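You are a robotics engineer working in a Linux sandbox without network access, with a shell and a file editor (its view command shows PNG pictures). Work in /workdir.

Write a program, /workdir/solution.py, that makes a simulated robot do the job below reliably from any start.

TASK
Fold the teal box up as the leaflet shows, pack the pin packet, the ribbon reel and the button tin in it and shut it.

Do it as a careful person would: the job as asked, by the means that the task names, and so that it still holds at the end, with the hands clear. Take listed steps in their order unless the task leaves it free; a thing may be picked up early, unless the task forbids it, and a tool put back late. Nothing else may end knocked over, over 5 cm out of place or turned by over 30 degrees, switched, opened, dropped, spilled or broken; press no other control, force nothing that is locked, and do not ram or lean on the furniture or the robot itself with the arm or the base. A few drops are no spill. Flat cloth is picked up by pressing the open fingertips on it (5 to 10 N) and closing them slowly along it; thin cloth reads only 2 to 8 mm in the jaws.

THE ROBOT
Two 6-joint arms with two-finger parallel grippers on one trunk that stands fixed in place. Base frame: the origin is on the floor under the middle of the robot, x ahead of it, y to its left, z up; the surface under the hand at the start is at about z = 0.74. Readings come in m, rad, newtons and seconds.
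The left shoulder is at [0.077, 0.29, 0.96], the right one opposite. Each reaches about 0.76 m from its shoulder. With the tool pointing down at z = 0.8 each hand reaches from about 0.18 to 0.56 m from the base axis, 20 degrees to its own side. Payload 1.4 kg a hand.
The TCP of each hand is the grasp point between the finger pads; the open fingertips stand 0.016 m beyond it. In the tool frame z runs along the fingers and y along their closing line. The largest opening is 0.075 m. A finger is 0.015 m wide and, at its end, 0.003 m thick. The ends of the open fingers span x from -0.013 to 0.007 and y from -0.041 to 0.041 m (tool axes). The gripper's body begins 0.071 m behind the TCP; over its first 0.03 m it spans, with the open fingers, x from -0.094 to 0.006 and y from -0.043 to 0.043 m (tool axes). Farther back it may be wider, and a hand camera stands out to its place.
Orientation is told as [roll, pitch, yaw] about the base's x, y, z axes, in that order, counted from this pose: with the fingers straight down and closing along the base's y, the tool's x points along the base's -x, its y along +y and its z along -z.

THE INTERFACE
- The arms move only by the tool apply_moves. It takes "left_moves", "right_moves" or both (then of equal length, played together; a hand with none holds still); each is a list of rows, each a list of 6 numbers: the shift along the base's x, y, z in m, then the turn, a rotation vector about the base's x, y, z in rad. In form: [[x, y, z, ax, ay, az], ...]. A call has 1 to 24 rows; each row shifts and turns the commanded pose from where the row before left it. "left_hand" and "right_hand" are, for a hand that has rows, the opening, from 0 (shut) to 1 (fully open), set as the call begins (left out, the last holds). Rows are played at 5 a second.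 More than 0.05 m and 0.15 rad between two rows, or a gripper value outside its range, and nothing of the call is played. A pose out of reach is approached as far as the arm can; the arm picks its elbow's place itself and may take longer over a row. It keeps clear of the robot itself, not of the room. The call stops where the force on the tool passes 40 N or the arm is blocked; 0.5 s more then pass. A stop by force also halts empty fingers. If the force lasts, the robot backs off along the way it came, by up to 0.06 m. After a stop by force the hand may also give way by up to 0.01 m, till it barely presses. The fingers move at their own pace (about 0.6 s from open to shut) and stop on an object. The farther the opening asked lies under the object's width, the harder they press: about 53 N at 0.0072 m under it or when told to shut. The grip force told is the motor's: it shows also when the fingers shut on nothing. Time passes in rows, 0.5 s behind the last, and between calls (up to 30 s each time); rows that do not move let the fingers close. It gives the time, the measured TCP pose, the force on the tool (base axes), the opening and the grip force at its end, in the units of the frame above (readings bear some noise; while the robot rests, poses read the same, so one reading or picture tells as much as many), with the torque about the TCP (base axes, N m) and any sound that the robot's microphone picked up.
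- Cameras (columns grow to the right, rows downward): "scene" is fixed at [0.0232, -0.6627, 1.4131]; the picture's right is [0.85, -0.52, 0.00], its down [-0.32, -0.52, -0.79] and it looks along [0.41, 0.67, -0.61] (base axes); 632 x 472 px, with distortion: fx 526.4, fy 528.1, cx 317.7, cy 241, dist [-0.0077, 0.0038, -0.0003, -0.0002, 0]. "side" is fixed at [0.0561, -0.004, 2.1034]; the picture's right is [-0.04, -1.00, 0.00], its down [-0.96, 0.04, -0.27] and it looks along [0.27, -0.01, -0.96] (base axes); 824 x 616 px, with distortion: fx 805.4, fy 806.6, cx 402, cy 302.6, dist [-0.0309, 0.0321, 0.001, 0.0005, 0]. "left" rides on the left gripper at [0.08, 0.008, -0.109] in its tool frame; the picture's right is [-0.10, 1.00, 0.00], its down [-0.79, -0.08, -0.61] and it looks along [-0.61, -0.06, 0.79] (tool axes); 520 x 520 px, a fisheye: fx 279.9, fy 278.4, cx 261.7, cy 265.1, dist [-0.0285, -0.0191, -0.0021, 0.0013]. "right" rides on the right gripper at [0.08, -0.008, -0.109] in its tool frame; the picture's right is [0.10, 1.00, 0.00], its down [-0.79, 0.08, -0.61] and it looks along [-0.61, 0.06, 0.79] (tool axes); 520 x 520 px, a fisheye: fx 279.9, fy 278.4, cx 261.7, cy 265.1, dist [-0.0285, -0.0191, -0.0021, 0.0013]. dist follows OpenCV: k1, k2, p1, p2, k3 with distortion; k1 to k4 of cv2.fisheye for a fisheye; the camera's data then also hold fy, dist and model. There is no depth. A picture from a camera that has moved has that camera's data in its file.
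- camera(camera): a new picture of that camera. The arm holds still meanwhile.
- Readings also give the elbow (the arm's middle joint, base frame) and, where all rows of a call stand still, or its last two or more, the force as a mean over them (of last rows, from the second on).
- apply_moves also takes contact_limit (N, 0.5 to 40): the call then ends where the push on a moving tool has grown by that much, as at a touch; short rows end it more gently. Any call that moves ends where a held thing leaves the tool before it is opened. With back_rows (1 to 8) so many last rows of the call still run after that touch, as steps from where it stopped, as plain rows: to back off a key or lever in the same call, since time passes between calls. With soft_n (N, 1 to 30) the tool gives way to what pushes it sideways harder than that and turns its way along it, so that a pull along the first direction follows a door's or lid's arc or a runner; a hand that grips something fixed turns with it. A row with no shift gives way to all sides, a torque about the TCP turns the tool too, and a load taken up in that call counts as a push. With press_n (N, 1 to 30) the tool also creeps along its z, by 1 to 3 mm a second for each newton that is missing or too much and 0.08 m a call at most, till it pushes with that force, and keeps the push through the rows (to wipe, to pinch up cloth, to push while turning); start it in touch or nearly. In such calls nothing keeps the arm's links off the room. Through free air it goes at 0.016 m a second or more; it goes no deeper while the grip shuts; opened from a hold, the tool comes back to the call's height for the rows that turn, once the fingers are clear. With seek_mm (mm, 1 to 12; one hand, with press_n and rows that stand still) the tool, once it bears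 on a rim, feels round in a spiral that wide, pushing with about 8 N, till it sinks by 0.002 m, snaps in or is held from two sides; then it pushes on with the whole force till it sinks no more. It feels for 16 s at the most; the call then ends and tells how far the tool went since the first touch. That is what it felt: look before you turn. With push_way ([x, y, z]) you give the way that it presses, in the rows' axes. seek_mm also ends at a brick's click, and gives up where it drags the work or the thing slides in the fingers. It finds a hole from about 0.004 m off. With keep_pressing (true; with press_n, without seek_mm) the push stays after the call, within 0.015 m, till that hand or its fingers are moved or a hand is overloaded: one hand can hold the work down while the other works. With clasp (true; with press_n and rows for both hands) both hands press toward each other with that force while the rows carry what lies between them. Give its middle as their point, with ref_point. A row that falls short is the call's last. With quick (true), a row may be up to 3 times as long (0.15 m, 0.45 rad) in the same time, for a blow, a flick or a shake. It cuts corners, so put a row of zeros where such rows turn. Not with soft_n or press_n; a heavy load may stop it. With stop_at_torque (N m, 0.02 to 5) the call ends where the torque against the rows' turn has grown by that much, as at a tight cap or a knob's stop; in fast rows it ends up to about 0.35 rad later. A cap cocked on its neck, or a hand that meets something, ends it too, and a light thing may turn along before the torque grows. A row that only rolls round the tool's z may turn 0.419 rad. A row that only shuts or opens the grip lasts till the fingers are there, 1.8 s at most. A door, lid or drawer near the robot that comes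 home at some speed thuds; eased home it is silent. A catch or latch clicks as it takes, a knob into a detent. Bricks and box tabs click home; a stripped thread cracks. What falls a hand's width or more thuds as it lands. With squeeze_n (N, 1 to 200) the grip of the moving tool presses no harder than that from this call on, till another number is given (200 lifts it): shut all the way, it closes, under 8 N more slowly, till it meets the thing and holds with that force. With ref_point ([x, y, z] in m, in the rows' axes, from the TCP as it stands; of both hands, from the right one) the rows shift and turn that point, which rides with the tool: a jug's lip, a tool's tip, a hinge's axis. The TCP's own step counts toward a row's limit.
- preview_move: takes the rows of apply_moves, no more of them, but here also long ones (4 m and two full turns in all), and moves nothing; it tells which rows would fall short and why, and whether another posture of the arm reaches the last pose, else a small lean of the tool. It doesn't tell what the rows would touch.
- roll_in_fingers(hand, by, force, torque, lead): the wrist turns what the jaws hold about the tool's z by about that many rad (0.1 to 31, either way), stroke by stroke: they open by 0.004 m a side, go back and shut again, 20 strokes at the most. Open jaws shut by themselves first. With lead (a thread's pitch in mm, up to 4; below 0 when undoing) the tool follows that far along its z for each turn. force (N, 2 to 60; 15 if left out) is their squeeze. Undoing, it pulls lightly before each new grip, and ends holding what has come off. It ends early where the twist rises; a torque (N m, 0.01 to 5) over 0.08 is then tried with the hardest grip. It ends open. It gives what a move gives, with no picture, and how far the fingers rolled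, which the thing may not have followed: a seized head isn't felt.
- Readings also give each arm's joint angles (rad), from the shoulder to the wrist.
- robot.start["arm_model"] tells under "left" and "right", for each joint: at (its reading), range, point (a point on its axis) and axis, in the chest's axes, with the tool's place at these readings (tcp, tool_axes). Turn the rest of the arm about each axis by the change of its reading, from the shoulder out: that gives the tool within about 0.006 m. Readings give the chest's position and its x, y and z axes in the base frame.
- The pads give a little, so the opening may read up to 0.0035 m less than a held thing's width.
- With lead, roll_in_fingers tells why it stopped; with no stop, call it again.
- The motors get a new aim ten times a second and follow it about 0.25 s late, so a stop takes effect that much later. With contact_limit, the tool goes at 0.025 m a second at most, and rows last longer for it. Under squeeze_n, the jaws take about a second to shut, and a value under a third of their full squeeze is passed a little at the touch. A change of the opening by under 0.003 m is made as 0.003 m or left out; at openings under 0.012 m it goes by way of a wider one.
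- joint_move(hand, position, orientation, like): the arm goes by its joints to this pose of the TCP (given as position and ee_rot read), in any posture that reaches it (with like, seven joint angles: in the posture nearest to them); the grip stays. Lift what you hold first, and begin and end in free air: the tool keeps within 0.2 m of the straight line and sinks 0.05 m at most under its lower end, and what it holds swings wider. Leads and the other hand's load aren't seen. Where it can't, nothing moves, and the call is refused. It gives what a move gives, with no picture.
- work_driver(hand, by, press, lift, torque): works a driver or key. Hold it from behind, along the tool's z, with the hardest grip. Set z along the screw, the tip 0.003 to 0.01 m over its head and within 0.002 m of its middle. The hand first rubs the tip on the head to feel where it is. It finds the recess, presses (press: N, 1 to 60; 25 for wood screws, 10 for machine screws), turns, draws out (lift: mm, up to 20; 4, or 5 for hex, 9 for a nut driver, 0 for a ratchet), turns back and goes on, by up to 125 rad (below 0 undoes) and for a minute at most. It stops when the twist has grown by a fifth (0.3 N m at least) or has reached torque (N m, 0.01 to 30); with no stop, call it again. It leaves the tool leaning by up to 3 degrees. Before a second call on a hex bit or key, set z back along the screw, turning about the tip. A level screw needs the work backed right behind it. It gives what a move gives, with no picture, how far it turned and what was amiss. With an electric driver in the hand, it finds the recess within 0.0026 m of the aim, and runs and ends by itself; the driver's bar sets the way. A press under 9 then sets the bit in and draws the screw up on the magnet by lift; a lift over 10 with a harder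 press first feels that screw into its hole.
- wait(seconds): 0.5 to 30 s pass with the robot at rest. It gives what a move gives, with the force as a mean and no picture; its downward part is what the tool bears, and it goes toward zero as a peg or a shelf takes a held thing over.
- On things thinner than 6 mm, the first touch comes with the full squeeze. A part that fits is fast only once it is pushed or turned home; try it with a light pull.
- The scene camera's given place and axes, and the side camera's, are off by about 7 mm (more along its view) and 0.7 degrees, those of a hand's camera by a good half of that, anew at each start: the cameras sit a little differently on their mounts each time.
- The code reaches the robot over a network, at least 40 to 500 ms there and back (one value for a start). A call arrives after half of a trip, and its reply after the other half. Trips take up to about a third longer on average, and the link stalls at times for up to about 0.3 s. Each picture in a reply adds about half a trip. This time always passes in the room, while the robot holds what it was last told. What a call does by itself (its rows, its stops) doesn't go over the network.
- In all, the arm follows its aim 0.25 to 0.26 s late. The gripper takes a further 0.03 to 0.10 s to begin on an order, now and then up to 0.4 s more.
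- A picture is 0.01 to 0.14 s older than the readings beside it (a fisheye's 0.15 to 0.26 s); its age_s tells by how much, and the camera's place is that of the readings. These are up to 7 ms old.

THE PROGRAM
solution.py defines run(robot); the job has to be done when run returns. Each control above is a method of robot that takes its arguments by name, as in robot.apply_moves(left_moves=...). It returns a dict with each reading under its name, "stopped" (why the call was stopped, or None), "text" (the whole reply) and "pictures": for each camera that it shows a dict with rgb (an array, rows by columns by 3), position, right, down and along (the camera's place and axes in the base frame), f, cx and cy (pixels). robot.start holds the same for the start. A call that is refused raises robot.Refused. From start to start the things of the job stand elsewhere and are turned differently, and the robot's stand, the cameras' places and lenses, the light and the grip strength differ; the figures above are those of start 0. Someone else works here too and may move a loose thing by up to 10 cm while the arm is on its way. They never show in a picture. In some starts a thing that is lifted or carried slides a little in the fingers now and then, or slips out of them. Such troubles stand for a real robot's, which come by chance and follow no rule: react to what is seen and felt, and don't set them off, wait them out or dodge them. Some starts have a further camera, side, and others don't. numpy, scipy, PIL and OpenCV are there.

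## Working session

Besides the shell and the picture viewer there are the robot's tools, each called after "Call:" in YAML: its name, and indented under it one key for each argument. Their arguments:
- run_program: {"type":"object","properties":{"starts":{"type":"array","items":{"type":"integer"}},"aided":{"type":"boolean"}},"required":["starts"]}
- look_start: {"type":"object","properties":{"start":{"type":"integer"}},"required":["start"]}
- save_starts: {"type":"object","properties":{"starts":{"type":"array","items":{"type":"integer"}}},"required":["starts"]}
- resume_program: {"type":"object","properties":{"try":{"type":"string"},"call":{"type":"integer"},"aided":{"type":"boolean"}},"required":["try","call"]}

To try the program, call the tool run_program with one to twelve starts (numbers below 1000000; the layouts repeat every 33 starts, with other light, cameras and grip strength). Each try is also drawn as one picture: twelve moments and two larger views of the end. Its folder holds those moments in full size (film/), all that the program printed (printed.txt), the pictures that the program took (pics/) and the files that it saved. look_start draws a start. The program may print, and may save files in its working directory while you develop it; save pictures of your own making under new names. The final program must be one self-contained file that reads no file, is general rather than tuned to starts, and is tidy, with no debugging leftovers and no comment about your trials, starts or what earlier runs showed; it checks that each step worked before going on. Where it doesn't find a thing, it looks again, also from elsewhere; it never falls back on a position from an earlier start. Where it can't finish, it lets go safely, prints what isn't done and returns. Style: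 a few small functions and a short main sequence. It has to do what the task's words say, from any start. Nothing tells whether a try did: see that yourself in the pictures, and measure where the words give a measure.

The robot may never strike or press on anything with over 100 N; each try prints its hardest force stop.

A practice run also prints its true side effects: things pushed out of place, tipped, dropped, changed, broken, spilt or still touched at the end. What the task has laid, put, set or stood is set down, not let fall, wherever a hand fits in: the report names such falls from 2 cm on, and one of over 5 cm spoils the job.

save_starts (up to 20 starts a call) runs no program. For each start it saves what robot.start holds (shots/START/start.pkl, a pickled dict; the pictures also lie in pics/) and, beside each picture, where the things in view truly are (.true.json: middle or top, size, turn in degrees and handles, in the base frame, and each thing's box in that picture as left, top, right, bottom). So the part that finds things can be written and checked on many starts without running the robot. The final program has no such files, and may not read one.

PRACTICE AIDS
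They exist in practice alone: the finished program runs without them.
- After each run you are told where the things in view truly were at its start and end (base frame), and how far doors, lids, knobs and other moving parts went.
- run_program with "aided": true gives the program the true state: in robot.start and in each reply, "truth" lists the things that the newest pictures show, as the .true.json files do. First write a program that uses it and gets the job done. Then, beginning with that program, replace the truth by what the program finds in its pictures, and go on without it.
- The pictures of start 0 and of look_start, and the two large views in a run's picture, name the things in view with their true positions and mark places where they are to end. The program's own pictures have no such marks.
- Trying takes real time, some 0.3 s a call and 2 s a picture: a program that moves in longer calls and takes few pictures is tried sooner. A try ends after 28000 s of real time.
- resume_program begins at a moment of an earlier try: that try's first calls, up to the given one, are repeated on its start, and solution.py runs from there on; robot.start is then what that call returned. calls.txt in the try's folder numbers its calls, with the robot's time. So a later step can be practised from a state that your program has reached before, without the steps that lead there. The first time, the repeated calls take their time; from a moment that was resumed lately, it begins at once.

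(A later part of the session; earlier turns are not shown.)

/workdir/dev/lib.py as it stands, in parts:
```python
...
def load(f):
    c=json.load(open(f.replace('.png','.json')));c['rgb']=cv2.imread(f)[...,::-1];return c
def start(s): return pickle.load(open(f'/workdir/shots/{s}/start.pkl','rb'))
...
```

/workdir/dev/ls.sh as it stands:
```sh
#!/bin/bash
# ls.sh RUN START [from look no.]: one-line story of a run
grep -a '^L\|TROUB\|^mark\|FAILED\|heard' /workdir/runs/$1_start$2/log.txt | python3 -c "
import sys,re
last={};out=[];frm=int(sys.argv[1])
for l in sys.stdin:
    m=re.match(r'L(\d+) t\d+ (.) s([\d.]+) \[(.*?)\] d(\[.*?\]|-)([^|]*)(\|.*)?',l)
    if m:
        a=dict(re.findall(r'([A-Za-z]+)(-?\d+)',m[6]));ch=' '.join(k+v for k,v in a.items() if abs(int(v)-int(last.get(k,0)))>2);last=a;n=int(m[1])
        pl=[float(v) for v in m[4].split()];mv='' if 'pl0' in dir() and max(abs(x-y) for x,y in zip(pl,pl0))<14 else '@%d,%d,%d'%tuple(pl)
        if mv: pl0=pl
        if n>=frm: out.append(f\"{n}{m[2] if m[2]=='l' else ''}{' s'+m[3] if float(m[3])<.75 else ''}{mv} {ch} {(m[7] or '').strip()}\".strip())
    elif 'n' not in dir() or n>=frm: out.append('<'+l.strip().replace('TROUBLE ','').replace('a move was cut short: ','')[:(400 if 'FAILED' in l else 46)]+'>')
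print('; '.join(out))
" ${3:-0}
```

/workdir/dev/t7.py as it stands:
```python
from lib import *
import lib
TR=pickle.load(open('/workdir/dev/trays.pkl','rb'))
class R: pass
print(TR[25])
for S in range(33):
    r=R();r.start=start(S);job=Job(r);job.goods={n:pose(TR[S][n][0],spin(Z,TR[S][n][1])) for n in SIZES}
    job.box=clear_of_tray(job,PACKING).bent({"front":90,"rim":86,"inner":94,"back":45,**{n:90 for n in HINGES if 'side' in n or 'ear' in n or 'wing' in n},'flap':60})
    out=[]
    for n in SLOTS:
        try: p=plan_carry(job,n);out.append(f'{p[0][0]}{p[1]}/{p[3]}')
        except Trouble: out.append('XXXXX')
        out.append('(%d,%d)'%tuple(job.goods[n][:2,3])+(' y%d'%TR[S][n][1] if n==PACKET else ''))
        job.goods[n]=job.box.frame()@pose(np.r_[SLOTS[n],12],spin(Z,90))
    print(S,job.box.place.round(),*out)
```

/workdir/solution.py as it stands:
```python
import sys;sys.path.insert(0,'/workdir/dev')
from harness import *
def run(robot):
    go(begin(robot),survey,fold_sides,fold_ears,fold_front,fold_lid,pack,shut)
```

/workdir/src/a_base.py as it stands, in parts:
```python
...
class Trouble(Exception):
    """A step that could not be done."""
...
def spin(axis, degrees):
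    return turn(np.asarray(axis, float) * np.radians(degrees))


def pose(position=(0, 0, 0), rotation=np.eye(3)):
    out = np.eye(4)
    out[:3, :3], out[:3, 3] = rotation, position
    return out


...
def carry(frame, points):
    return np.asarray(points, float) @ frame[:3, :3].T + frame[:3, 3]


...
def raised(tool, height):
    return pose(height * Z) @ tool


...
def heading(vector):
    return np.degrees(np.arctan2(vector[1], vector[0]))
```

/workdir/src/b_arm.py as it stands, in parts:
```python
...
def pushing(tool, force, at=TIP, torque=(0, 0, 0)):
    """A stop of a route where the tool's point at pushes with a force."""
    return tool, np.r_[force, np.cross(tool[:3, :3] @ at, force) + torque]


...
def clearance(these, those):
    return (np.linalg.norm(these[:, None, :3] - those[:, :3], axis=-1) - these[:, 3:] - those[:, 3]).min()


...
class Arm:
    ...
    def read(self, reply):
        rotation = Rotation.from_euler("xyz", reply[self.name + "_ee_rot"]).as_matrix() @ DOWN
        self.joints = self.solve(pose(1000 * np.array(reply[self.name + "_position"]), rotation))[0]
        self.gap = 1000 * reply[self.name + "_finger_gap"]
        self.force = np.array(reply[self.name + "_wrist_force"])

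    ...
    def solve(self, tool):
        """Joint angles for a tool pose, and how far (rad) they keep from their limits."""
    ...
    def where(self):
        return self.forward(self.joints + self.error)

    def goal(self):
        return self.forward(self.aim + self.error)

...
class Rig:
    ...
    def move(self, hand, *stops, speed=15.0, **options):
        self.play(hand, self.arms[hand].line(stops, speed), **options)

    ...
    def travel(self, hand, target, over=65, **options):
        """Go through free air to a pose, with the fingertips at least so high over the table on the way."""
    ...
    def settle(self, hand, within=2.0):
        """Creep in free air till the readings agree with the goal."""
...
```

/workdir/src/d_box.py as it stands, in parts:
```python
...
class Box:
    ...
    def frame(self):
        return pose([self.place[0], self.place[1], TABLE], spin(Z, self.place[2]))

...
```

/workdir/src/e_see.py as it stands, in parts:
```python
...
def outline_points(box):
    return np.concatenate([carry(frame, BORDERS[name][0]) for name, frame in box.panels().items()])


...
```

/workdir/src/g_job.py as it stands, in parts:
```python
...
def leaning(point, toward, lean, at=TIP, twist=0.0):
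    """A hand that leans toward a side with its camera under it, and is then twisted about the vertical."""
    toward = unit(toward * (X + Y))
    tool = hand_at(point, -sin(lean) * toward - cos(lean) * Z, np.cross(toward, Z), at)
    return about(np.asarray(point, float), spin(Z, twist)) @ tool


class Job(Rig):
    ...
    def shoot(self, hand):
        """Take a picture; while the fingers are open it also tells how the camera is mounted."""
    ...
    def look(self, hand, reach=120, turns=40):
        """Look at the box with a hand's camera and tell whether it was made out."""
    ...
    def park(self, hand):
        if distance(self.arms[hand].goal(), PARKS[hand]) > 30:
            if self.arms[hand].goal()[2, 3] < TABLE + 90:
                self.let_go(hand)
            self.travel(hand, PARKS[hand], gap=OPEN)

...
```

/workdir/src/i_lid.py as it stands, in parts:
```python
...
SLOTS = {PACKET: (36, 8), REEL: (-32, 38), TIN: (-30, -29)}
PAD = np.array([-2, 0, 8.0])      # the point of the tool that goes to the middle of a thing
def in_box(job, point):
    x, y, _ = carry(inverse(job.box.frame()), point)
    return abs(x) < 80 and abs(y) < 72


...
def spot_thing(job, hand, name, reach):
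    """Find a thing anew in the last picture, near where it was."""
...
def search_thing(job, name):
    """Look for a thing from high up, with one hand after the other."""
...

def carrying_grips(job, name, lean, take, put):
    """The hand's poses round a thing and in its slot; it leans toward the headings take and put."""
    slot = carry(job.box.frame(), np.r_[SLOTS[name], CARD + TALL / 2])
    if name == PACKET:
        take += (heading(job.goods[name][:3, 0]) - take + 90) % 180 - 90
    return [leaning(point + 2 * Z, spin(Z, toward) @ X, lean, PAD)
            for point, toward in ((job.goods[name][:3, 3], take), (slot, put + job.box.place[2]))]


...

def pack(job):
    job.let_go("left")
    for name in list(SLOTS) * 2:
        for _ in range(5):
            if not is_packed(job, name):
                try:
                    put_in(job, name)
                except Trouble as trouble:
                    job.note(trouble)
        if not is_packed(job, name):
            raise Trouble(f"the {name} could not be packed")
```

```bash
cd /workdir/dev; python3 - <<'E'
p='/workdir/src/i_lid.py';s=open(p).read()
a=s.index('def carrying_grips');b=s.index('def pack(job)')
s=s[:a]+'''def taking_grip(job, name, lean, toward):
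    """The hand round a thing, leaning toward a heading or, at the packet, toward the nearer of its ends."""
    if name == PACKET:
        toward += (heading(job.goods[name][:3, 0]) - toward + 90) % 180 - 90
    return leaning(job.goods[name][:3, 3] + 2 * Z, spin(Z, toward) @ X, lean, PAD)


def setting_grip(job, name, lean, toward):
    slot = carry(job.box.frame(), np.r_[SLOTS[name], CARD + TALL / 2 + 2])
    return leaning(slot, spin(Z, toward + job.box.place[2]) @ X, lean, PAD)


def plan_carry(job, name):
    """The hand that has the most room both at a thing and at its slot, and how it leans at each."""
    others = [np.r_[place[:3, 3], 12] for other, place in job.goods.items() if other != name]
    obstacles = np.r_[others, np.pad(outline_points(job.box), ((0, 0), (0, 1)))]

    def ease(arm, grip):
        balls = arm.balls(arm.solve(grip)[0])
        clear = min(clearance(balls, obstacles), (balls[:, 2] - balls[:, 3]).min() - TABLE + 6)
        room = arm.room([grip, raised(grip, 70)], np.zeros((1, 4)))
        return min(room if room > 0 else 10 * room, (clear + 4) / 60, 0.16)

    plans, leans = [], range(0, 57, 7)
    for hand, arm in job.arms.items():
        ways = heading(arm.base - job.goods[name][:3, 3]) + np.array([0, -25, 25, -50, 50, -80, 80, 180])
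        if name != PACKET and in_box(job, job.goods[name][:3, 3]):
            ways = job.box.place[2] + np.array([-90, 90])
        takes = {(lean, way): ease(arm, taking_grip(job, name, lean, way)) for lean in leans for way in ways}
        puts = {(lean, way): ease(arm, setting_grip(job, name, lean, way))
                for lean in leans for way in ((-90, 90) if name == PACKET else (-90, -70, -110, 90))}
        plans += [(min(takes[take], puts[put]) - 0.001 * take[0] - 0.005 * abs(take[0] - put[0])
                   - 0.0006 * abs(abs(put[1]) - 90), hand, take, put)
                  for take in takes for put in puts if abs(take[0] - put[0]) < 25]
    merit, *plan = max(plans)
    if merit < -0.25:
        raise Trouble(f"the {name} is out of reach")
    return plan


def pick_up(job, name, hand, take):
    """Take a thing where it is seen from just above."""
    arm, width, before = job.arms[hand], SIZES[name][1], job.goods[name]
    job.park(HANDS[hand == "left"])
    arm.error = job.bias.reshape(2, 6)[HANDS.index(hand)].copy()
    job.travel(hand, raised(taking_grip(job, name, *take), 85), over=100, gap=OPEN)
    job.shoot(hand)
    if not spot_thing(job, hand, name, 130):
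        search_thing(job, name)
    if np.linalg.norm((job.goods[name] - before)[:2, 3]) > 25:
        raise Trouble(f"the {name} has moved")
    grip = taking_grip(job, name, *take)
    job.move(hand, raised(grip, 50), raised(grip, 26), gap=width + (14 if in_box(job, grip[:3, 3]) else 22), rest=1, free=True)
    job.settle(hand)
    job.move(hand, grip, speed=8, rest=1)
    if (arm.where() - grip)[2, 3] > 10 or not width - 5 < job.grip(hand, 0, 20, rest=4) < width + 4:
        job.move(hand, raised(grip, 60), gap=width + 14, squeeze_n=200)
        raise Trouble(f"the {name} is not between the fingers")


def put_in(job, name):
    """Carry a thing low over the wall, set it down in its slot and see where it lies."""
    hand, take, put = plan_carry(job, name)
    arm, (length, width) = job.arms[hand], SIZES[name]
    droop = length / 2 * sin(abs(take[0] - put[0]))
    pick_up(job, name, hand, take)
    try:
        job.move(hand, raised(arm.goal(), 54 + droop), speed=12)
        job.travel(hand, raised(setting_grip(job, name, *put), 57 + droop))
        job.look(hand)
        slot = setting_grip(job, name, *put)
        job.move(hand, raised(slot, 55 + droop), rest=1, free=True)
        job.move(hand, raised(slot, 8 + droop), slot, pushing(raised(slot, -2), -(3 + droop / 4) * Z), speed=8, rest=1)
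    finally:
        job.goods[name] = pose(carry(arm.where(), PAD), spin(Z, heading(arm.where()[:3, 1]) + 90))
        job.grip(hand, width + 7)
        job.move(hand, raised(arm.where(), 6), raised(arm.where(), 75), speed=15)
        job.move(hand, raised(arm.goal(), 50), gap=OPEN, rest=1, free=True)
        job.look(hand)
        if not spot_thing(job, hand, name, 150):
            search_thing(job, name)


'''+s[b:]
open(p,'w').write(s)
s=open('t7.py').read().replace("f'{p[0][0]}{p[1]}/{p[3]}'","f'{p[0][0]}{p[1][0]}>{p[2][0]}/{p[2][1]}'").replace("print(TR[25])\n","").replace("range(33)","[0,1,5,9,21,23,25,28,30]");open('t7.py','w').write(s)
s=open('dry2.py').read().replace("f'{p[0][0]}{p[1]}/{p[3]}'","f'{p[0][0]}{p[1][0]}>{p[2][0]}/{p[2][1]}'");open('dry2.py','w').write(s)
E
time python3 t7.py; python3 dry2.py 25 26
```

```text
0 [ 416. -214. -188.] r28>28/90 (333,212) y30 r21>21/90 (371,147) r14>14/90 (397,75)
1 [ 400. -165. -180.] l28>28/-90 (398,299) y-19 r35>35/90 (375,227) r21>21/90 (339,160)
5 [ 400. -165. -180.] l28>28/-90 (603,94) y-177 l42>42/-90 (598,170) l28>28/-90 (608,245)
9 [ 423. -258. -195.] r35>35/90 (522,22) y-91 r7>7/90 (447,23) r0>0/-90 (372,38)
21 [ 423. -258. -195.] r14>14/90 (484,-10) y175 r28>28/90 (490,65) r42>35/90 (510,139)
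23 [ 400. -165. -180.] l28>28/-90 (408,245) y-76 r35>35/90 (336,226) r42>42/-70 (259,219)
25 [ 400. -165. -180.] r56>49/90 (715,-60) y-169 l56>49/-90 (699,14) l49>35/-90 (697,90)
28 [ 405. -177. -182.] l28>28/-90 (474,100) y128 r42>42/90 (533,148) l35>35/-90 (600,184)
30 [ 400. -165. -180.] l42>42/-90 (608,198) y-127 l42>42/-90 (547,243) l28>28/-90 (495,298)
25 t880 F90 Rim86 In94 B88 Lid92 Fl87 LS90 LF90 LB90 LW96 RS90 RF90 RB90 RW96
    sides:0.06/153/17 _ears:0.25/41/71 front:0.26/212/43 d_lid:0.15/52/17 r56>49/90 l56>49/-90 l49>35/-90 pack:0.15/165/-8 shut:0.15/50/37
26 t872 F90 Rim86 In94 B88 Lid92 Fl87 LS90 LF90 LB90 LW96 RS90 RF90 RB90 RW96
    sides:0.26/153/17 _ears:0.19/41/87 front:0.26/212/43 d_lid:0.15/52/17 l28>28/-90 r14>14/90 r14>14/90 pack:0.11/26/17 shut:0.15/50/37
real	0m21.620s
user	0m20.928s
sys	0m0.772s
```

```bash
cd /workdir/dev; cat > t8.py <<'E'
from lib import *
TR=pickle.load(open('/workdir/dev/trays.pkl','rb'))
class R: pass
S=25
r=R();r.start=start(S);job=Job(r);job.goods={n:pose(TR[S][n][0],spin(Z,TR[S][n][1])) for n in SIZES}
np.set_printoptions(precision=2)
for n in SIZES:
  for h,arm in job.arms.items():
    for lean in (42,46,49,52,56):
        g=taking_grip(job,n,lean,heading(arm.base-job.goods[n][:3,3]));b=arm.balls(arm.solve(g)[0])
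        print(n,h,lean,'%.2f %.2f'%(arm.solve(g)[1],arm.solve(raised(g,85))[1]),arm.solve(g)[0],'%.0f'%((b[:,2]-b[:,3]).min()-TABLE))
E
python3 t8.py; cat trays.py | head -20; python3 -c "
import json
for t in json.load(open('/workdir/shots/25/pics/000_scene.true.json')) if isinstance(json.load(open('/workdir/shots/25/pics/000_scene.true.json')),list) else json.load(open('/workdir/shots/25/pics/000_scene.true.json'))['things']:
    if 'now' not in t: print({k:t[k] for k in t if k in ('name','centre','size','yaw')})
"
```

```text
pin packet left 42 -1.88 -2.04 [-0.58  1.54  0.24  0.79 -0.49 -0.63] 19
pin packet left 46 -1.67 -1.80 [-0.59  1.56  0.24  0.71 -0.53 -0.61] 17
pin packet left 49 -1.52 -1.63 [-0.6   1.57  0.24  0.65 -0.57 -0.59] 11
pin packet left 52 -1.38 -1.47 [-0.61  1.58  0.24  0.59 -0.6  -0.57] 4
pin packet left 56 -1.20 -1.26 [-0.62  1.6   0.24  0.51 -0.65 -0.53] -5
pin packet right 42 -0.48 -0.62 [0.37 1.55 0.24 0.63 0.12 0.14] 21
pin packet right 46 -0.25 -0.36 [0.38 1.57 0.24 0.54 0.13 0.13] 19
pin packet right 49 -0.09 -0.18 [0.38 1.58 0.24 0.47 0.14 0.12] 11
pin packet right 52 0.06 -0.01 [0.38 1.45 0.56 0.24 0.15 0.12] 3
pin packet right 56 0.24 0.20 [0.38 1.37 0.77 0.03 0.16 0.11] -8
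ribbon reel left 42 -0.50 -0.63 [-0.42  1.55  0.24  0.62 -0.   -0.  ] 21
ribbon reel left 46 -0.26 -0.37 [-0.42  1.57  0.24  0.53 -0.   -0.  ] 19
ribbon reel left 49 -0.10 -0.19 [-0.42  1.58  0.24  0.46 -0.   -0.  ] 11
ribbon reel left 52 0.05 -0.02 [-0.42  1.45  0.55  0.24 -0.   -0.  ] 3
ribbon reel left 56 0.23 0.20 [-0.42  1.37  0.77  0.03 -0.   -0.  ] -8
ribbon reel right 42 -0.69 -0.83 [ 0.46  1.55  0.24  0.62  0.   -0.  ] 21
ribbon reel right 46 -0.45 -0.56 [ 0.46  1.57  0.24  0.53 -0.    0.  ] 19
ribbon reel right 49 -0.29 -0.38 [0.46 1.58 0.24 0.46 0.   0.  ] 11
ribbon reel right 52 -0.13 -0.20 [ 0.46  1.6   0.24  0.39 -0.   -0.  ] 3
ribbon reel right 56 0.05 0.02 [0.46 1.48 0.55 0.14 0.   0.  ] -8
button tin left 42 -0.03 -0.17 [-0.32  1.5   0.34  0.57 -0.   -0.  ] 22
button tin left 46 0.19 0.08 [-0.32  1.33  0.73  0.28 -0.    0.  ] 19
button tin left 49 0.35 0.26 [-0.32  1.28  0.87  0.14  0.   -0.  ] 11
button tin left 52 0.49 0.42 [-0.32  1.24  0.98  0.01 -0.   -0.  ] 3
button tin left 56 0.66 0.62 [-0.32  1.21  1.1  -0.15 -0.   -0.  ] -8
button tin right 42 -1.30 -1.43 [ 0.55  1.55  0.24  0.62 -0.   -0.  ] 21
button tin right 46 -1.04 -1.15 [0.55 1.57 0.24 0.53 0.   0.  ] 18
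button tin right 49 -0.86 -0.95 [ 0.55  1.58  0.24  0.46  0.   -0.  ] 11
button tin right 52 -0.70 -0.77 [ 0.55  1.6   0.24  0.39 -0.    0.  ] 4
button tin right 56 -0.50 -0.54 [ 0.55  1.62  0.24  0.3   0.   -0.  ] -6
import sys;sys.path.insert(0,'/workdir/dev')
from lib import *
TR={}
for s in range(33):
    T={}
    for f in glob.glob(f'shots/{s}/pics/*.true.json'):
        d=json.load(open(f));d=d['things'] if isinstance(d,dict) else d
        for t in d: T[t['name']]=t
    if s==0: print(list(T), T.get('goods tray'))
    TR[s]={k:(1000*np.array(T[k]['centre']),T[k].get('yaw')) for k in T if not k.startswith('teal box')}
pickle.dump(TR,open('dev/trays.pkl','wb'))
im=np.full((800,1150,3),255,np.uint8);P=lambda p:np.int32(np.c_[500-p[:,1],850-p[:,0]])
for x in range(100,851,100): cv2.line(im,(0,850-x),(1150,850-x),(220,220,220));cv2.putText(im,str(x),(0,850-x),0,.5,(0,0,0))
for y in range(-600,501,100): cv2.line(im,(500-y,0),(500-y,800),(220,220,220));cv2.putText(im,str(y),(500-y,790),0,.5,(0,0,0))
for s,T in TR.items():
    if 'goods tray' not in T: print('no tray',s,list(T));continue
    c,a=T['goods tray'];r=carry(pose(c,spin(Z,a)),[[70,120,0],[-70,120,0],[-70,-120,0],[70,-120,0]])
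    cv2.polylines(im,[P(r)],True,(200,100,0));k=r[:,1].argmin();cv2.putText(im,str(s),tuple(P(r)[k]),0,.5,(0,0,255))
    cv2.arrowedLine(im,*[tuple(p) for p in P(carry(Box(POSE[s]).frame(),[[0,0,0],[0,60,0]]))],(0,140,0));cv2.putText(im,str(s),tuple(P(POSE[s][None])[0]),0,.4,(0,140,0))
cv2.imwrite('view/a.png',im)
{'name': 'teal box', 'centre': [0.494, -0.261, 0.741], 'size': [0.163, 0.153, 0.003], 'yaw': -172.0}
{'name': 'pin packet', 'centre': [0.715, -0.06, 0.756], 'size': [0.09, 0.042, 0.02], 'yaw': -169.0}
{'name': 'teal box inside', 'size': [0.136, 0.116], 'yaw': -172.0}
{'name': 'ribbon reel', 'centre': [0.699, 0.014, 0.756], 'size': [0.05, 0.05, 0.02], 'yaw': 8.0}
{'name': 'button tin', 'centre': [0.697, 0.09, 0.756], 'size': [0.049, 0.049, 0.02], 'yaw': -180.0}
```

```bash
cd /workdir; sed -i 's/plans, leans = \[\], range(0, 57, 7)/plans, leans = [], (0, 7, 14, 21, 28, 35, 42, 47, 51, 53)/' src/i_lid.py; cd dev; python3 dry2.py 25 3 12 20
```

```text
25 t880 F90 Rim86 In94 B88 Lid92 Fl87 LS90 LF90 LB90 LW96 RS90 RF90 RB90 RW96
    sides:0.06/153/17 _ears:0.25/41/71 front:0.26/212/43 d_lid:0.15/52/17 r53>53/90 l53>51/-90 l47>35/-90 pack:0.03/169/-5 shut:0.15/50/37
3 t910 F90 Rim86 In94 B88 Lid92 Fl87 LS90 LF90 LB90 LW96 RS90 RF90 RB90 RW96
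    sides:0.22/122/17 _ears:0.19/41/87 front:0.26/212/43 d_lid:0.15/52/17 l28>28/-90 l47>47/-90 l28>28/-90 <a pose is out of the left hand's reach> pack:0.15/142/11 shut:0.15/50/37
12 FAILED Trouble('the box could not be brought into reach')
t67 LS68
    <the box is out of reach> <the box is out of reach> <the box is out of reach> <the box is out of reach> <the box is out of reach> <the box is out of reach>
20 FAILED Trouble('the box could not be brought into reach')
t67 LS68
    <the box is out of reach> <the box is out of reach> <the box is out of reach> <the box is out of reach> <the box is out of reach> <the box is out of reach>
```

Call:
run_program:
  starts: [26,3,25,12,20]
  aided: true

```text
start 26: the program ran to its end; ended at 1020 s after 467 calls; force stops 0; side effects: none; picture: runs/073_start26/film.png
truly, at the start (base frame, m): teal box middle [0.429, -0.182, 0.741], turned -87.0 degrees; pin packet middle [0.438, 0.128, 0.756], turned -87.0 degrees; teal box inside top [0.431, -0.182, 0.743], turned -87.0 degrees; ribbon reel middle [0.363, 0.122, 0.756], turned 90.0 degrees; button tin middle [0.287, 0.131, 0.756], turned -98.0 degrees; teal box left front ear middle [0.323, -0.085, 0.741], turned to -0.0 degrees (shut 90.0, open 0.0); goods tray middle [0.363, 0.127, 0.745], turned -90.0 degrees; teal box wall top middle [0.306, -0.189, 0.741], turned to -0.0 degrees (shut 90.0, open 0.0); teal box front wall middle [0.331, -0.188, 0.741], turned to -0.0 degrees (shut 90.0, open 0.0); teal box inner wall middle [0.282, -0.191, 0.741], turned to 0.0 degrees (shut 90.0, open 0.0); teal box left side middle [0.423, -0.079, 0.741], turned to 0.0 degrees (shut 90.0, open 0.0); teal box right front ear middle [0.335, -0.291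, 0.741], turned to -0.0 degrees (shut 90.0, open 0.0); teal box right side middle [0.435, -0.285, 0.741], turned to 0.0 degrees (shut 90.0, open 0.0); teal box left back ear middle [0.521, -0.074, 0.741], turned to 0.0 degrees (shut 90.0, open 0.0); teal box back wall middle [0.527, -0.177, 0.741], turned to -0.0 degrees (shut 90.0, open 0.0); teal box right back ear middle [0.533, -0.28, 0.741], turned to 0.0 degrees (shut 90.0, open 0.0)
truly, at the end (base frame, m): teal box middle [0.218, -0.497, 0.741], turned 161.0 degrees; pin packet middle [0.351, -0.182, 0.75], turned -92.0 degrees; teal box inside top [0.217, -0.499, 0.743], turned 161.0 degrees; ribbon reel middle [0.339, -0.386, 0.75], turned 101.0 degrees; button tin middle [0.287, 0.131, 0.756], turned -98.0 degrees; goods tray middle [0.363, 0.127, 0.745], turned -90.0 degrees; yellow t-shirt middle [0.591, 0.407, 0.772], its own corners (two of the hem, then the upper outer ends) [[0.587, 0.486, 0.741], [0.595, 0.414, 0.741], [0.493, 0.358, 0.741], [0.668, 0.462, 0.741]], the middle of its top edge [0.568, 0.323, 0.745], 20% lying open
truly, parts that move: teal box left front ear turns from 90 (shut) to 0 (open) degrees: -0 at the start, -26.5 to 155.7 on the way, 91.1 at the end; teal box wall top turns from 90 (shut) to 0 (open) degrees: -0 at the start, -0 to 85.8 on the way, 43 at the end; teal box front wall turns from 90 (shut) to 0 (open) degrees: -0 at the start, -0.1 to 79 on the way, 28.9 at the end; teal box inner wall turns from 90 (shut) to 0 (open) degrees: 0 at the start, -0.1 to 66.2 on the way, 36 at the end; teal box left side turns from 90 (shut) to 0 (open) degrees: 0 at the start, 0 to 145.5 on the way, 84.4 at the end; teal box right front ear turns from 90 (shut) to 0 (open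) degrees: -0 at the start, -12.7 to 150.5 on the way, 89.2 at the end; teal box right side turns from 90 (shut) to 0 (open) degrees: 0 at the start, 0 to 142.2 on the way, 83.7 at the end; teal box left back ear turns from 90 (shut) to 0 (open) degrees: 0 at the start, -26.5 to 156.6 on the way, 91.6 at the end
FAILED Trouble('the button tin could not be packed')
t1020 F34 Rim37 In41 B46 Lid2 Fl29 LS85 LF91 LB91 LW91 RS85 RF90 RB87 RW97

start 3: the program ran to its end; ended at 288 s after 163 calls; force stops 1, the hardest at 40 N; side effects: notions flap is still touched; picture: runs/073_start3/film.png
truly, at the start (base frame, m): teal box middle [0.321, -0.055, 0.741], turned -145.0 degrees; pin packet middle [0.479, 0.231, 0.756], turned -91.0 degrees; teal box inside top [0.321, -0.057, 0.743], turned -145.0 degrees; ribbon reel middle [0.404, 0.232, 0.756], turned 86.0 degrees; button tin middle [0.329, 0.246, 0.756], turned -102.0 degrees; goods tray middle [0.405, 0.237, 0.745], turned -94.0 degrees; teal box front wall middle [0.265, 0.026, 0.741], turned to -0.0 degrees (shut 90.0, open 0.0); teal box wall top middle [0.25, 0.046, 0.741], turned to -0.0 degrees (shut 90.0, open 0.0); teal box right side middle [0.236, -0.114, 0.741], turned to 0.0 degrees (shut 90.0, open 0.0); teal box right front ear middle [0.179, -0.031, 0.741], turned to -0.0 degrees (shut 90.0, open 0.0); teal box inner wall middle [0.236, 0.066, 0.741], turned to 0.0 degrees (shut 90.0, open 0.0); teal box left front ear middle [0.348, 0.086, 0.741], turned to -0.0 degrees (shut 90.0, open 0.0); teal box left side middle [0.405, 0.003, 0.741], turned to 0.0 degrees (shut 90.0, open 0.0); teal box back wall middle [0.376, -0.136, 0.741], turned to -0.0 degrees (shut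 90.0, open 0.0); teal box right back ear middle [0.291, -0.194, 0.741], turned to 0.0 degrees (shut 90.0, open 0.0); teal box left back ear middle [0.461, -0.077, 0.741], turned to 0.0 degrees (shut 90.0, open 0.0)
truly, at the end (base frame, m): teal box middle [0.359, -0.354, 0.742], turned -20.0 degrees; pin packet middle [0.479, 0.231, 0.756], turned -91.0 degrees; teal box inside top [0.36, -0.353, 0.743], turned -20.0 degrees; ribbon reel middle [0.404, 0.232, 0.756], turned 86.0 degrees; button tin middle [0.329, 0.246, 0.756], turned -102.0 degrees; teal box lid flap middle [0.456, -0.092, 0.741], turned to 0.0 degrees (shut 90.0, open 0.0); teal box right side middle [0.454, -0.389, 0.75], turned to 24.3 degrees (shut 90.0, open 0.0); teal box lid middle [0.425, -0.175, 0.742], turned to -0.1 degrees (shut 90.0, open 0.0); teal box right lid wing middle [0.514, -0.204, 0.742], turned to 0.2 degrees (shut 90.0, open 0.0); teal box right back ear middle [0.488, -0.297, 0.751], turned to 0.9 degrees (shut 90.0, open 0.0); teal box right front ear middle [0.42, -0.483, 0.75], turned to 0.3 degrees (shut 90.0, open 0.0); teal box left lid wing middle [0.339, -0.14, 0.742], turned to 0.1 degrees (shut 90.0, open 0.0); teal box front wall middle [0.326, -0.447, 0.742], turned to 0.3 degrees (shut 90.0, open 0.0); teal box back wall middle [0.393, -0.262, 0.742], turned to 0.1 degrees (shut 90.0, open 0.0); teal box wall top middle [0.317, -0.47, 0.742], turned to -0.0 degrees (shut 90.0, open 0.0); teal box inner wall middle [0.309, -0.493, 0.742], turned to -0.0 degrees (shut 90.0, open 0.0)
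truly, parts that move: teal box front wall turns from 90 (shut) to 0 (open) degrees: -0 at the start, -0 to 0.5 on the way, 0.3 at the end; teal box wall top turns from 90 (shut) to 0 (open) degrees: -0 at the start, -0 to -0 on the way, -0 at the end; teal box right side turns from 90 (shut) to 0 (open) degrees: 0 at the start, -0.1 to 120.3 on the way, 24.3 at the end; teal box right front ear turns from 90 (shut) to 0 (open) degrees: -0 at the start, -0 to 0.3 on the way, 0.3 at the end; teal box inner wall turns from 90 (shut) to 0 (open) degrees: 0 at the start, 0 to 0 on the way, -0 at the end; teal box left front ear turns from 90 (shut) to 0 (open) degrees: -0 at the start, -0 to -0 on the way, -0 at the end; teal box left side turns from 90 (shut) to 0 (open) degrees: 0 at the start, 0 to 123.5 on the way, 62.8 at the end; teal box back wall turns from 90 (shut) to 0 (open) degrees: -0 at the start, -0.2 to 0.3 on the way, 0.1 at the end
FAILED Trouble('the right side does not stay folded')
t287 LS64 RS23

start 25: the program ran to its end; ended at 55 s after 26 calls; force stops 0; side effects: none; picture: runs/073_start25/film.png
truly, at the start (base frame, m): teal box middle [0.494, -0.261, 0.741], turned -172.0 degrees; pin packet middle [0.715, -0.06, 0.756], turned -169.0 degrees; teal box inside top [0.494, -0.263, 0.743], turned -172.0 degrees; ribbon reel middle [0.699, 0.014, 0.756], turned 8.0 degrees; button tin middle [0.697, 0.09, 0.756], turned -180.0 degrees; teal box right side middle [0.392, -0.276, 0.741], turned to 0.0 degrees (shut 90.0, open 0.0); teal box right front ear middle [0.378, -0.177, 0.741], turned to -0.0 degrees (shut 90.0, open 0.0); teal box right back ear middle [0.407, -0.373, 0.741], turned to 0.0 degrees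 (shut 90.0, open 0.0); teal box front wall middle [0.48, -0.164, 0.741], turned to -0.0 degrees (shut 90.0, open 0.0); teal box wall top middle [0.476, -0.139, 0.741], turned to -0.0 degrees (shut 90.0, open 0.0); teal box inner wall middle [0.473, -0.115, 0.741], turned to 0.0 degrees (shut 90.0, open 0.0); teal box back wall middle [0.508, -0.358, 0.741], turned to -0.0 degrees (shut 90.0, open 0.0); teal box right lid wing middle [0.43, -0.467, 0.741], turned to 0.0 degrees (shut 90.0, open 0.0); teal box left side middle [0.596, -0.246, 0.741], turned to 0.0 degrees (shut 90.0, open 0.0); teal box left front ear middle [0.581, -0.147, 0.741], turned to -0.0 degrees (shut 90.0, open 0.0); teal box lid middle [0.522, -0.45, 0.741], turned to 0.0 degrees (shut 90.0, open 0.0)
truly, at the end (base frame, m): teal box middle [0.494, -0.261, 0.741], turned -172.0 degrees; pin packet middle [0.715, -0.06, 0.756], turned -169.0 degrees; teal box inside top [0.494, -0.263, 0.743], turned -172.0 degrees; ribbon reel middle [0.699, 0.014, 0.756], turned 8.0 degrees; button tin middle [0.697, 0.09, 0.756], turned -180.0 degrees; teal box right back ear middle [0.407, -0.373, 0.741], turned to 0.0 degrees (shut 90.0, open 0.0); teal box right lid wing middle [0.43, -0.467, 0.741], turned to 0.0 degrees (shut 90.0, open 0.0); teal box right side middle [0.392, -0.276, 0.741], turned to 0.0 degrees (shut 90.0, open 0.0); teal box back wall middle [0.508, -0.358, 0.741], turned to -0.0 degrees (shut 90.0, open 0.0); teal box lid middle [0.522, -0.45, 0.741], turned to 0.0 degrees (shut 90.0, open 0.0); teal box right front ear middle [0.378, -0.177, 0.741], turned to -0.0 degrees (shut 90.0, open 0.0); teal box lid flap middle [0.535, -0.538, 0.741], turned to 0.0 degrees (shut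 90.0, open 0.0); yellow t-shirt middle [0.691, 0.307, 0.772], its own corners (two of the hem, then the upper outer ends) [[0.687, 0.386, 0.741], [0.695, 0.314, 0.741], [0.593, 0.258, 0.741], [0.768, 0.362, 0.741]], the middle of its top edge [0.668, 0.223, 0.745], 20% lying open; teal box inner wall middle [0.473, -0.115, 0.741], turned to 0.0 degrees (shut 90.0, open 0.0); teal box front wall middle [0.48, -0.164, 0.741], turned to -0.0 degrees (shut 90.0, open 0.0); teal box wall top middle [0.476, -0.139, 0.741], turned to -0.0 degrees (shut 90.0, open 0.0)
truly, parts that move: teal box right side turns from 90 (shut) to 0 (open) degrees: 0 at the start, 0 to 0 on the way, 0 at the end; teal box right front ear turns from 90 (shut) to 0 (open) degrees: -0 at the start, -0 to -0 on the way, -0 at the end; teal box right back ear turns from 90 (shut) to 0 (open) degrees: 0 at the start, 0 to 0 on the way, 0 at the end; teal box front wall turns from 90 (shut) to 0 (open) degrees: -0 at the start, -0 to -0 on the way, -0 at the end; teal box wall top turns from 90 (shut) to 0 (open) degrees: -0 at the start, -0 to -0 on the way, -0 at the end; teal box inner wall turns from 90 (shut) to 0 (open) degrees: 0 at the start, 0 to 0 on the way, 0 at the end; teal box back wall turns from 90 (shut) to 0 (open) degrees: -0 at the start, -0 to -0 on the way, -0 at the end; teal box right lid wing turns from 90 (shut) to 0 (open) degrees: 0 at the start, 0 to 0 on the way, 0 at the end
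FAILED Trouble('not all the goods are to be seen')
t54

start 12: the program ran to its end; ended at 166 s after 105 calls; force stops 0; side effects: none; picture: runs/073_start12/film.png
truly, at the start (base frame, m): teal box middle [0.449, -0.177, 0.741], turned -171.0 degrees; pin packet middle [0.322, 0.143, 0.756], turned 108.0 degrees; teal box inside top [0.449, -0.179, 0.743], turned -171.0 degrees; ribbon reel middle [0.393, 0.167, 0.756], turned -75.0 degrees; button tin middle [0.469, 0.178, 0.756], turned 97.0 degrees; teal box right front ear middle [0.331, -0.094, 0.741], turned to -0.0 degrees (shut 90.0, open 0.0); teal box right side middle [0.347, -0.193, 0.741], turned to 0.0 degrees (shut 90.0, open 0.0); teal box front wall middle [0.433, -0.08, 0.741], turned to -0.0 degrees (shut 90.0, open 0.0); teal box wall top middle [0.429, -0.055, 0.741], turned to -0.0 degrees (shut 90.0, open 0.0); teal box inner wall middle [0.425, -0.031, 0.741], turned to 0.0 degrees (shut 90.0, open 0.0); teal box right back ear middle [0.362, -0.29, 0.741], turned to 0.0 degrees (shut 90.0, open 0.0); teal box back wall middle [0.464, -0.274, 0.741], turned to -0.0 degrees (shut 90.0, open 0.0); teal box left front ear middle [0.534, -0.062, 0.741], turned to -0.0 degrees (shut 90.0, open 0.0); teal box left side middle [0.55, -0.161, 0.741], turned to 0.0 degrees (shut 90.0, open 0.0); teal box right lid wing middle [0.387, -0.383, 0.741], turned to 0.0 degrees (shut 90.0, open 0.0); goods tray middle [0.394, 0.162, 0.745], turned 105.0 degrees
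truly, at the end (base frame, m): teal box middle [0.353, -0.2, 0.741], turned -174.0 degrees; pin packet middle [0.322, 0.143, 0.756], turned 108.0 degrees; teal box inside top [0.353, -0.201, 0.743], turned -174.0 degrees; ribbon reel middle [0.393, 0.167, 0.756], turned -75.0 degrees; button tin middle [0.469, 0.178, 0.756], turned 97.0 degrees; teal box left side middle [0.453, -0.189, 0.751], turned to 26.4 degrees (shut 90.0, open 0.0); teal box left front ear middle [0.442, -0.089, 0.751], turned to -0.0 degrees (shut 90.0, open 0.0); teal box left back ear middle [0.463, -0.286, 0.751], turned to 0.1 degrees (shut 90.0, open 0.0); teal box front wall middle [0.342, -0.102, 0.742], turned to 0.2 degrees (shut 90.0, open 0.0); teal box back wall middle [0.363, -0.297, 0.742], turned to 0.0 degrees (shut 90.0, open 0.0); teal box wall top middle [0.339, -0.077, 0.742], turned to -0.0 degrees (shut 90.0, open 0.0); teal box inner wall middle [0.337, -0.053, 0.742], turned to -0.0 degrees (shut 90.0, open 0.0); teal box left lid wing middle [0.467, -0.382, 0.742], turned to 0.2 degrees (shut 90.0, open 0.0); teal box right side middle [0.25, -0.211, 0.742], turned to 0.3 degrees (shut 90.0, open 0.0); teal box lid middle [0.374, -0.39, 0.742], turned to -0.0 degrees (shut 90.0, open 0.0); teal box right front ear middle [0.239, -0.111, 0.742], turned to 0.4 degrees (shut 90.0, open 0.0)
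truly, parts that move: teal box right front ear turns from 90 (shut) to 0 (open) degrees: -0 at the start, -0 to 0.4 on the way, 0.4 at the end; teal box right side turns from 90 (shut) to 0 (open) degrees: 0 at the start, 0 to 0.3 on the way, 0.3 at the end; teal box front wall turns from 90 (shut) to 0 (open) degrees: -0 at the start, -0 to 0.5 on the way, 0.2 at the end; teal box wall top turns from 90 (shut) to 0 (open) degrees: -0 at the start, -0 to -0 on the way, -0 at the end; teal box inner wall turns from 90 (shut) to 0 (open) degrees: 0 at the start, 0 to 0 on the way, -0 at the end; teal box right back ear turns from 90 (shut) to 0 (open) degrees: 0 at the start, 0 to 0.4 on the way, 0.3 at the end; teal box back wall turns from 90 (shut) to 0 (open) degrees: -0 at the start, -0 to 0.8 on the way, 0 at the end; teal box left front ear turns from 90 (shut) to 0 (open) degrees: -0 at the start, -0 to -0 on the way, -0 at the end
FAILED Trouble('the left side does not stay folded')
t166 LS26

start 20: the program ran to its end; ended at 709 s after 306 calls; force stops 0; side effects: notions flap is still touched; picture: runs/073_start20/film.png
truly, at the start (base frame, m): teal box middle [0.443, -0.15, 0.741], turned 177.0 degrees; pin packet middle [0.363, 0.13, 0.756], turned 111.0 degrees; teal box inside top [0.443, -0.152, 0.743], turned 177.0 degrees; ribbon reel middle [0.433, 0.158, 0.756], turned -72.0 degrees; button tin middle [0.508, 0.172, 0.756], turned 100.0 degrees; teal box right front ear middle [0.345, -0.045, 0.741], turned to -0.0 degrees (shut 90.0, open 0.0); teal box right side middle [0.34, -0.145, 0.741], turned to 0.0 degrees (shut 90.0, open 0.0); goods tray middle [0.435, 0.153, 0.745], turned 108.0 degrees; teal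 box front wall middle [0.448, -0.052, 0.741], turned to -0.0 degrees (shut 90.0, open 0.0); teal box inner wall middle [0.451, -0.003, 0.741], turned to 0.0 degrees (shut 90.0, open 0.0); teal box wall top middle [0.449, -0.027, 0.741], turned to -0.0 degrees (shut 90.0, open 0.0); teal box right back ear middle [0.335, -0.242, 0.741], turned to 0.0 degrees (shut 90.0, open 0.0); teal box back wall middle [0.437, -0.248, 0.741], turned to -0.0 degrees (shut 90.0, open 0.0); teal box right lid wing middle [0.339, -0.339, 0.741], turned to 0.0 degrees (shut 90.0, open 0.0); teal box left front ear middle [0.551, -0.056, 0.741], turned to -0.0 degrees (shut 90.0, open 0.0); teal box left side middle [0.546, -0.156, 0.741], turned to 0.0 degrees (shut 90.0, open 0.0)
truly, at the end (base frame, m): teal box middle [0.375, -0.361, 0.742], turned -17.0 degrees; pin packet middle [0.363, 0.13, 0.756], turned 111.0 degrees; teal box inside top [0.375, -0.359, 0.743], turned -17.0 degrees; ribbon reel middle [0.433, 0.158, 0.756], turned -72.0 degrees; button tin middle [0.508, 0.172, 0.756], turned 100.0 degrees; teal box lid flap middle [0.458, -0.093, 0.741], turned to -0.0 degrees (shut 90.0, open 0.0); teal box inner wall middle [0.338, -0.479, 0.784], turned to 51.3 degrees (shut 90.0, open 0.0); teal box wall top middle [0.34, -0.474, 0.761], turned to 7.1 degrees (shut 90.0, open 0.0); teal box left front ear middle [0.3, -0.412, 0.765], turned to 93.7 degrees (shut 90.0, open 0.0); teal box front wall middle [0.346, -0.453, 0.75], turned to 24.1 degrees (shut 90.0, open 0.0); teal box right front ear middle [0.407, -0.447, 0.766], turned to 91.1 degrees (shut 90.0, open 0.0); teal box lid middle [0.432, -0.178, 0.742], turned to 0.1 degrees (shut 90.0, open 0.0); teal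 box left side middle [0.295, -0.336, 0.763], turned to 84.9 degrees (shut 90.0, open 0.0); teal box right lid wing middle [0.522, -0.203, 0.742], turned to 0.1 degrees (shut 90.0, open 0.0); teal box left lid wing middle [0.344, -0.148, 0.742], turned to 0.0 degrees (shut 90.0, open 0.0); teal box right side middle [0.455, -0.385, 0.763], turned to 84.4 degrees (shut 90.0, open 0.0)
truly, parts that move: teal box right front ear turns from 90 (shut) to 0 (open) degrees: -0 at the start, -11.5 to 152.6 on the way, 91.1 at the end; teal box right side turns from 90 (shut) to 0 (open) degrees: 0 at the start, 0 to 141.5 on the way, 84.4 at the end; teal box front wall turns from 90 (shut) to 0 (open) degrees: -0 at the start, -0.1 to 56.1 on the way, 24.1 at the end; teal box inner wall turns from 90 (shut) to 0 (open) degrees: 0 at the start, 0 to 99.4 on the way, 51.3 at the end; teal box wall top turns from 90 (shut) to 0 (open) degrees: -0 at the start, -0 to 19.1 on the way, 7.1 at the end; teal box right back ear turns from 90 (shut) to 0 (open) degrees: 0 at the start, -11.6 to 148 on the way, 87 at the end; teal box back wall turns from 90 (shut) to 0 (open) degrees: -0 at the start, -0.7 to 0.3 on the way, -0.2 at the end; teal box right lid wing turns from 90 (shut) to 0 (open) degrees: 0 at the start, 0 to 0.1 on the way, 0.1 at the end
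FAILED Trouble("the front wall's tabs do not catch")
t708 Rim43 In46 LS86 LF94 LB91 RS84 RF92 RB88
```

```bash
cd /workdir; for s in 26 3 25 12 20; do echo "== $s"; dev/ls.sh 073 $s; done
```

```text
== 26
7@436,-175,-86; 10; 16l; 20l; <mark survey: call 21 t41>; 25; 35 RS19; 45 RS36; 53 RS61; 59@379,-349,-17; 66l; 70; 80 LS18; 90 LS35; 98 LS59; 109 LS88 LF-11 | LB0/-11; 114; 125 RS86; <mark fold_sides: call 125 t264>; 128 LB-12; 138 RB87; 140 s0.68 RS83; 150 LB90; 153 RS86; 163 RF92; 165 s0.69; 175 LF93; <mark fold_ears: call 175 t420>; 179; 190 Rim7 In8 | In8/16 Rim7/1; 201  | In9/26 Rim9/2; 212 Rim13 In14 | In14/31 Rim13/3; <the outer finger has missed the edge>; 225 Rim5 In30 | In30/34; 233 Rim37 In41 | In41/36 Rim37/42; 244 F19 Rim67 In70 | In70/36 Rim67/43; 252 Rim77 In83 | In83/36 Rim77/44 F20/30; 260 F31 Rim88 In94 | In94/36 Rim88/33 F31/38; <mark fold_front: call 260 t582>; 267@392,-308,-22 F34 LF89 | In94/36 Rim88/44 F34/39; <the box has moved>; 270 LF92 RF91 | In93/36 F34/39 Rim87/44; 277@390,-167,-180  | In93/36 F33/38 Rim88/44; 283l Rim39 In42 | In42/36 Rim39/44; 290  | In42/36 Rim39/44; 303 LW18 | In42/36 Rim39/43; 314 LW44 | In42/36 Rim39/43; 325 LW96 | In42/36 Rim39/43; 328  | In42/36 Rim39/43; 338 RW23 | RW23/27 In42/36 Rim39/43; 349 RW47 | In42/36 Rim39/43; 360 RW96 | In42/36 Rim39/43; 364  | In42/36 Rim39/43; 375 Fl25 | Fl25/31 In42/36 Rim39/43; 383 Fl57 | In42/36 Rim39/43; 385 s0.70  | In42/36 Rim39/43; 394 s0.73 B21 LW92 | In42/36 Rim39/43; 397  | In42/36 Rim38/43; 403 B46 Fl29 | Fl29/57 In42/36 Rim39/43; <mark fold_lid: call 403 t899>; 428l s0.01  | In42/36 Rim39/44 Fl29/57; <out of reach>; 456@327,-339,-182  | In41/36 Rim37/43 B46/42; 462 s0.07  | In41/36 Rim37/43 F34/29 B46/40; <out of reach>; <out of reach>; <out of reach>; <out of reach>; <out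 of reach>; <FAILED the button tin could not be packed>
== 3
8@332,-56,-146; 13; 18l; 22l@314,-50,-143; <mark survey: call 25 t42>; 30; 41 LS15; 52 LS26; 60 LS44; 68 LS65; 71; 78@381,-351,-17; 84l; 88; 99 RS11; 110 RS27; 118 RS46; 126 RS64; 140 RS20; 155 RS33; <stopped in row 2 (right hand): the force on th>; 163 RS23; <FAILED the right side does not stay folded>
== 25
5@493,-256,-171; 9; 13l; 17l; 22l; 26l; <FAILED not all the goods are to be seen>
== 12
6@447,-168,-170; 10; 13l; 16l; <mark survey: call 19 t36>; 25; 36 LS13 | LS13/7; 47; 58@424,-180,-172 LS19; 72@408,-184,-173 LS22; 83@391,-188,-174; <stopped in row 1 (right hand): the arm was blo>; 95; 105@354,-196,-174; <FAILED the left side does not stay folded>
== 20
5@442,-141,-182; 8; 12l; 15l; <mark survey: call 17 t38>; 21; 31 LS15 | LS15/9; 44 LS23; 55@421,-147,-184 LS31; 64@406,-147,-185 LS42; 68; 76 LS64; 79; 86@378,-348,-17; 94l; 98; 109 RS14; 120 RS28; 128 RS47; 136 RS63; 147 RS86; 151; 162 LS89 LF-17 LB-17; <mark fold_sides: call 162 t343>; 165 RS86; 175 RB87; 178; 188 LB91; 190; 200 RF93; 202 s0.69; 212 LF94; <mark fold_ears: call 212 t499>; 215  | LF95/92; 225 Rim6 In7 | In7/15 Rim6/1; 235  | In9/26 Rim8/1; 246 Rim13 In17 | In17/31 Rim13/2; 254 Rim19 In24 | In24/40 Rim19/3; 262 Rim26 In33 | In33/51 Rim26/6; 273 F3 | In32/51 Rim28/7 F3/7; 284 F10 | In33/51 Rim29/7 F10/14; 295 F18 | In33/51 Rim29/7 F18/22; 306 s0.59 Rim43 In46 | In46/51 Rim43/7 F1/24; <FAILED the front wall's tabs do not catch>
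```

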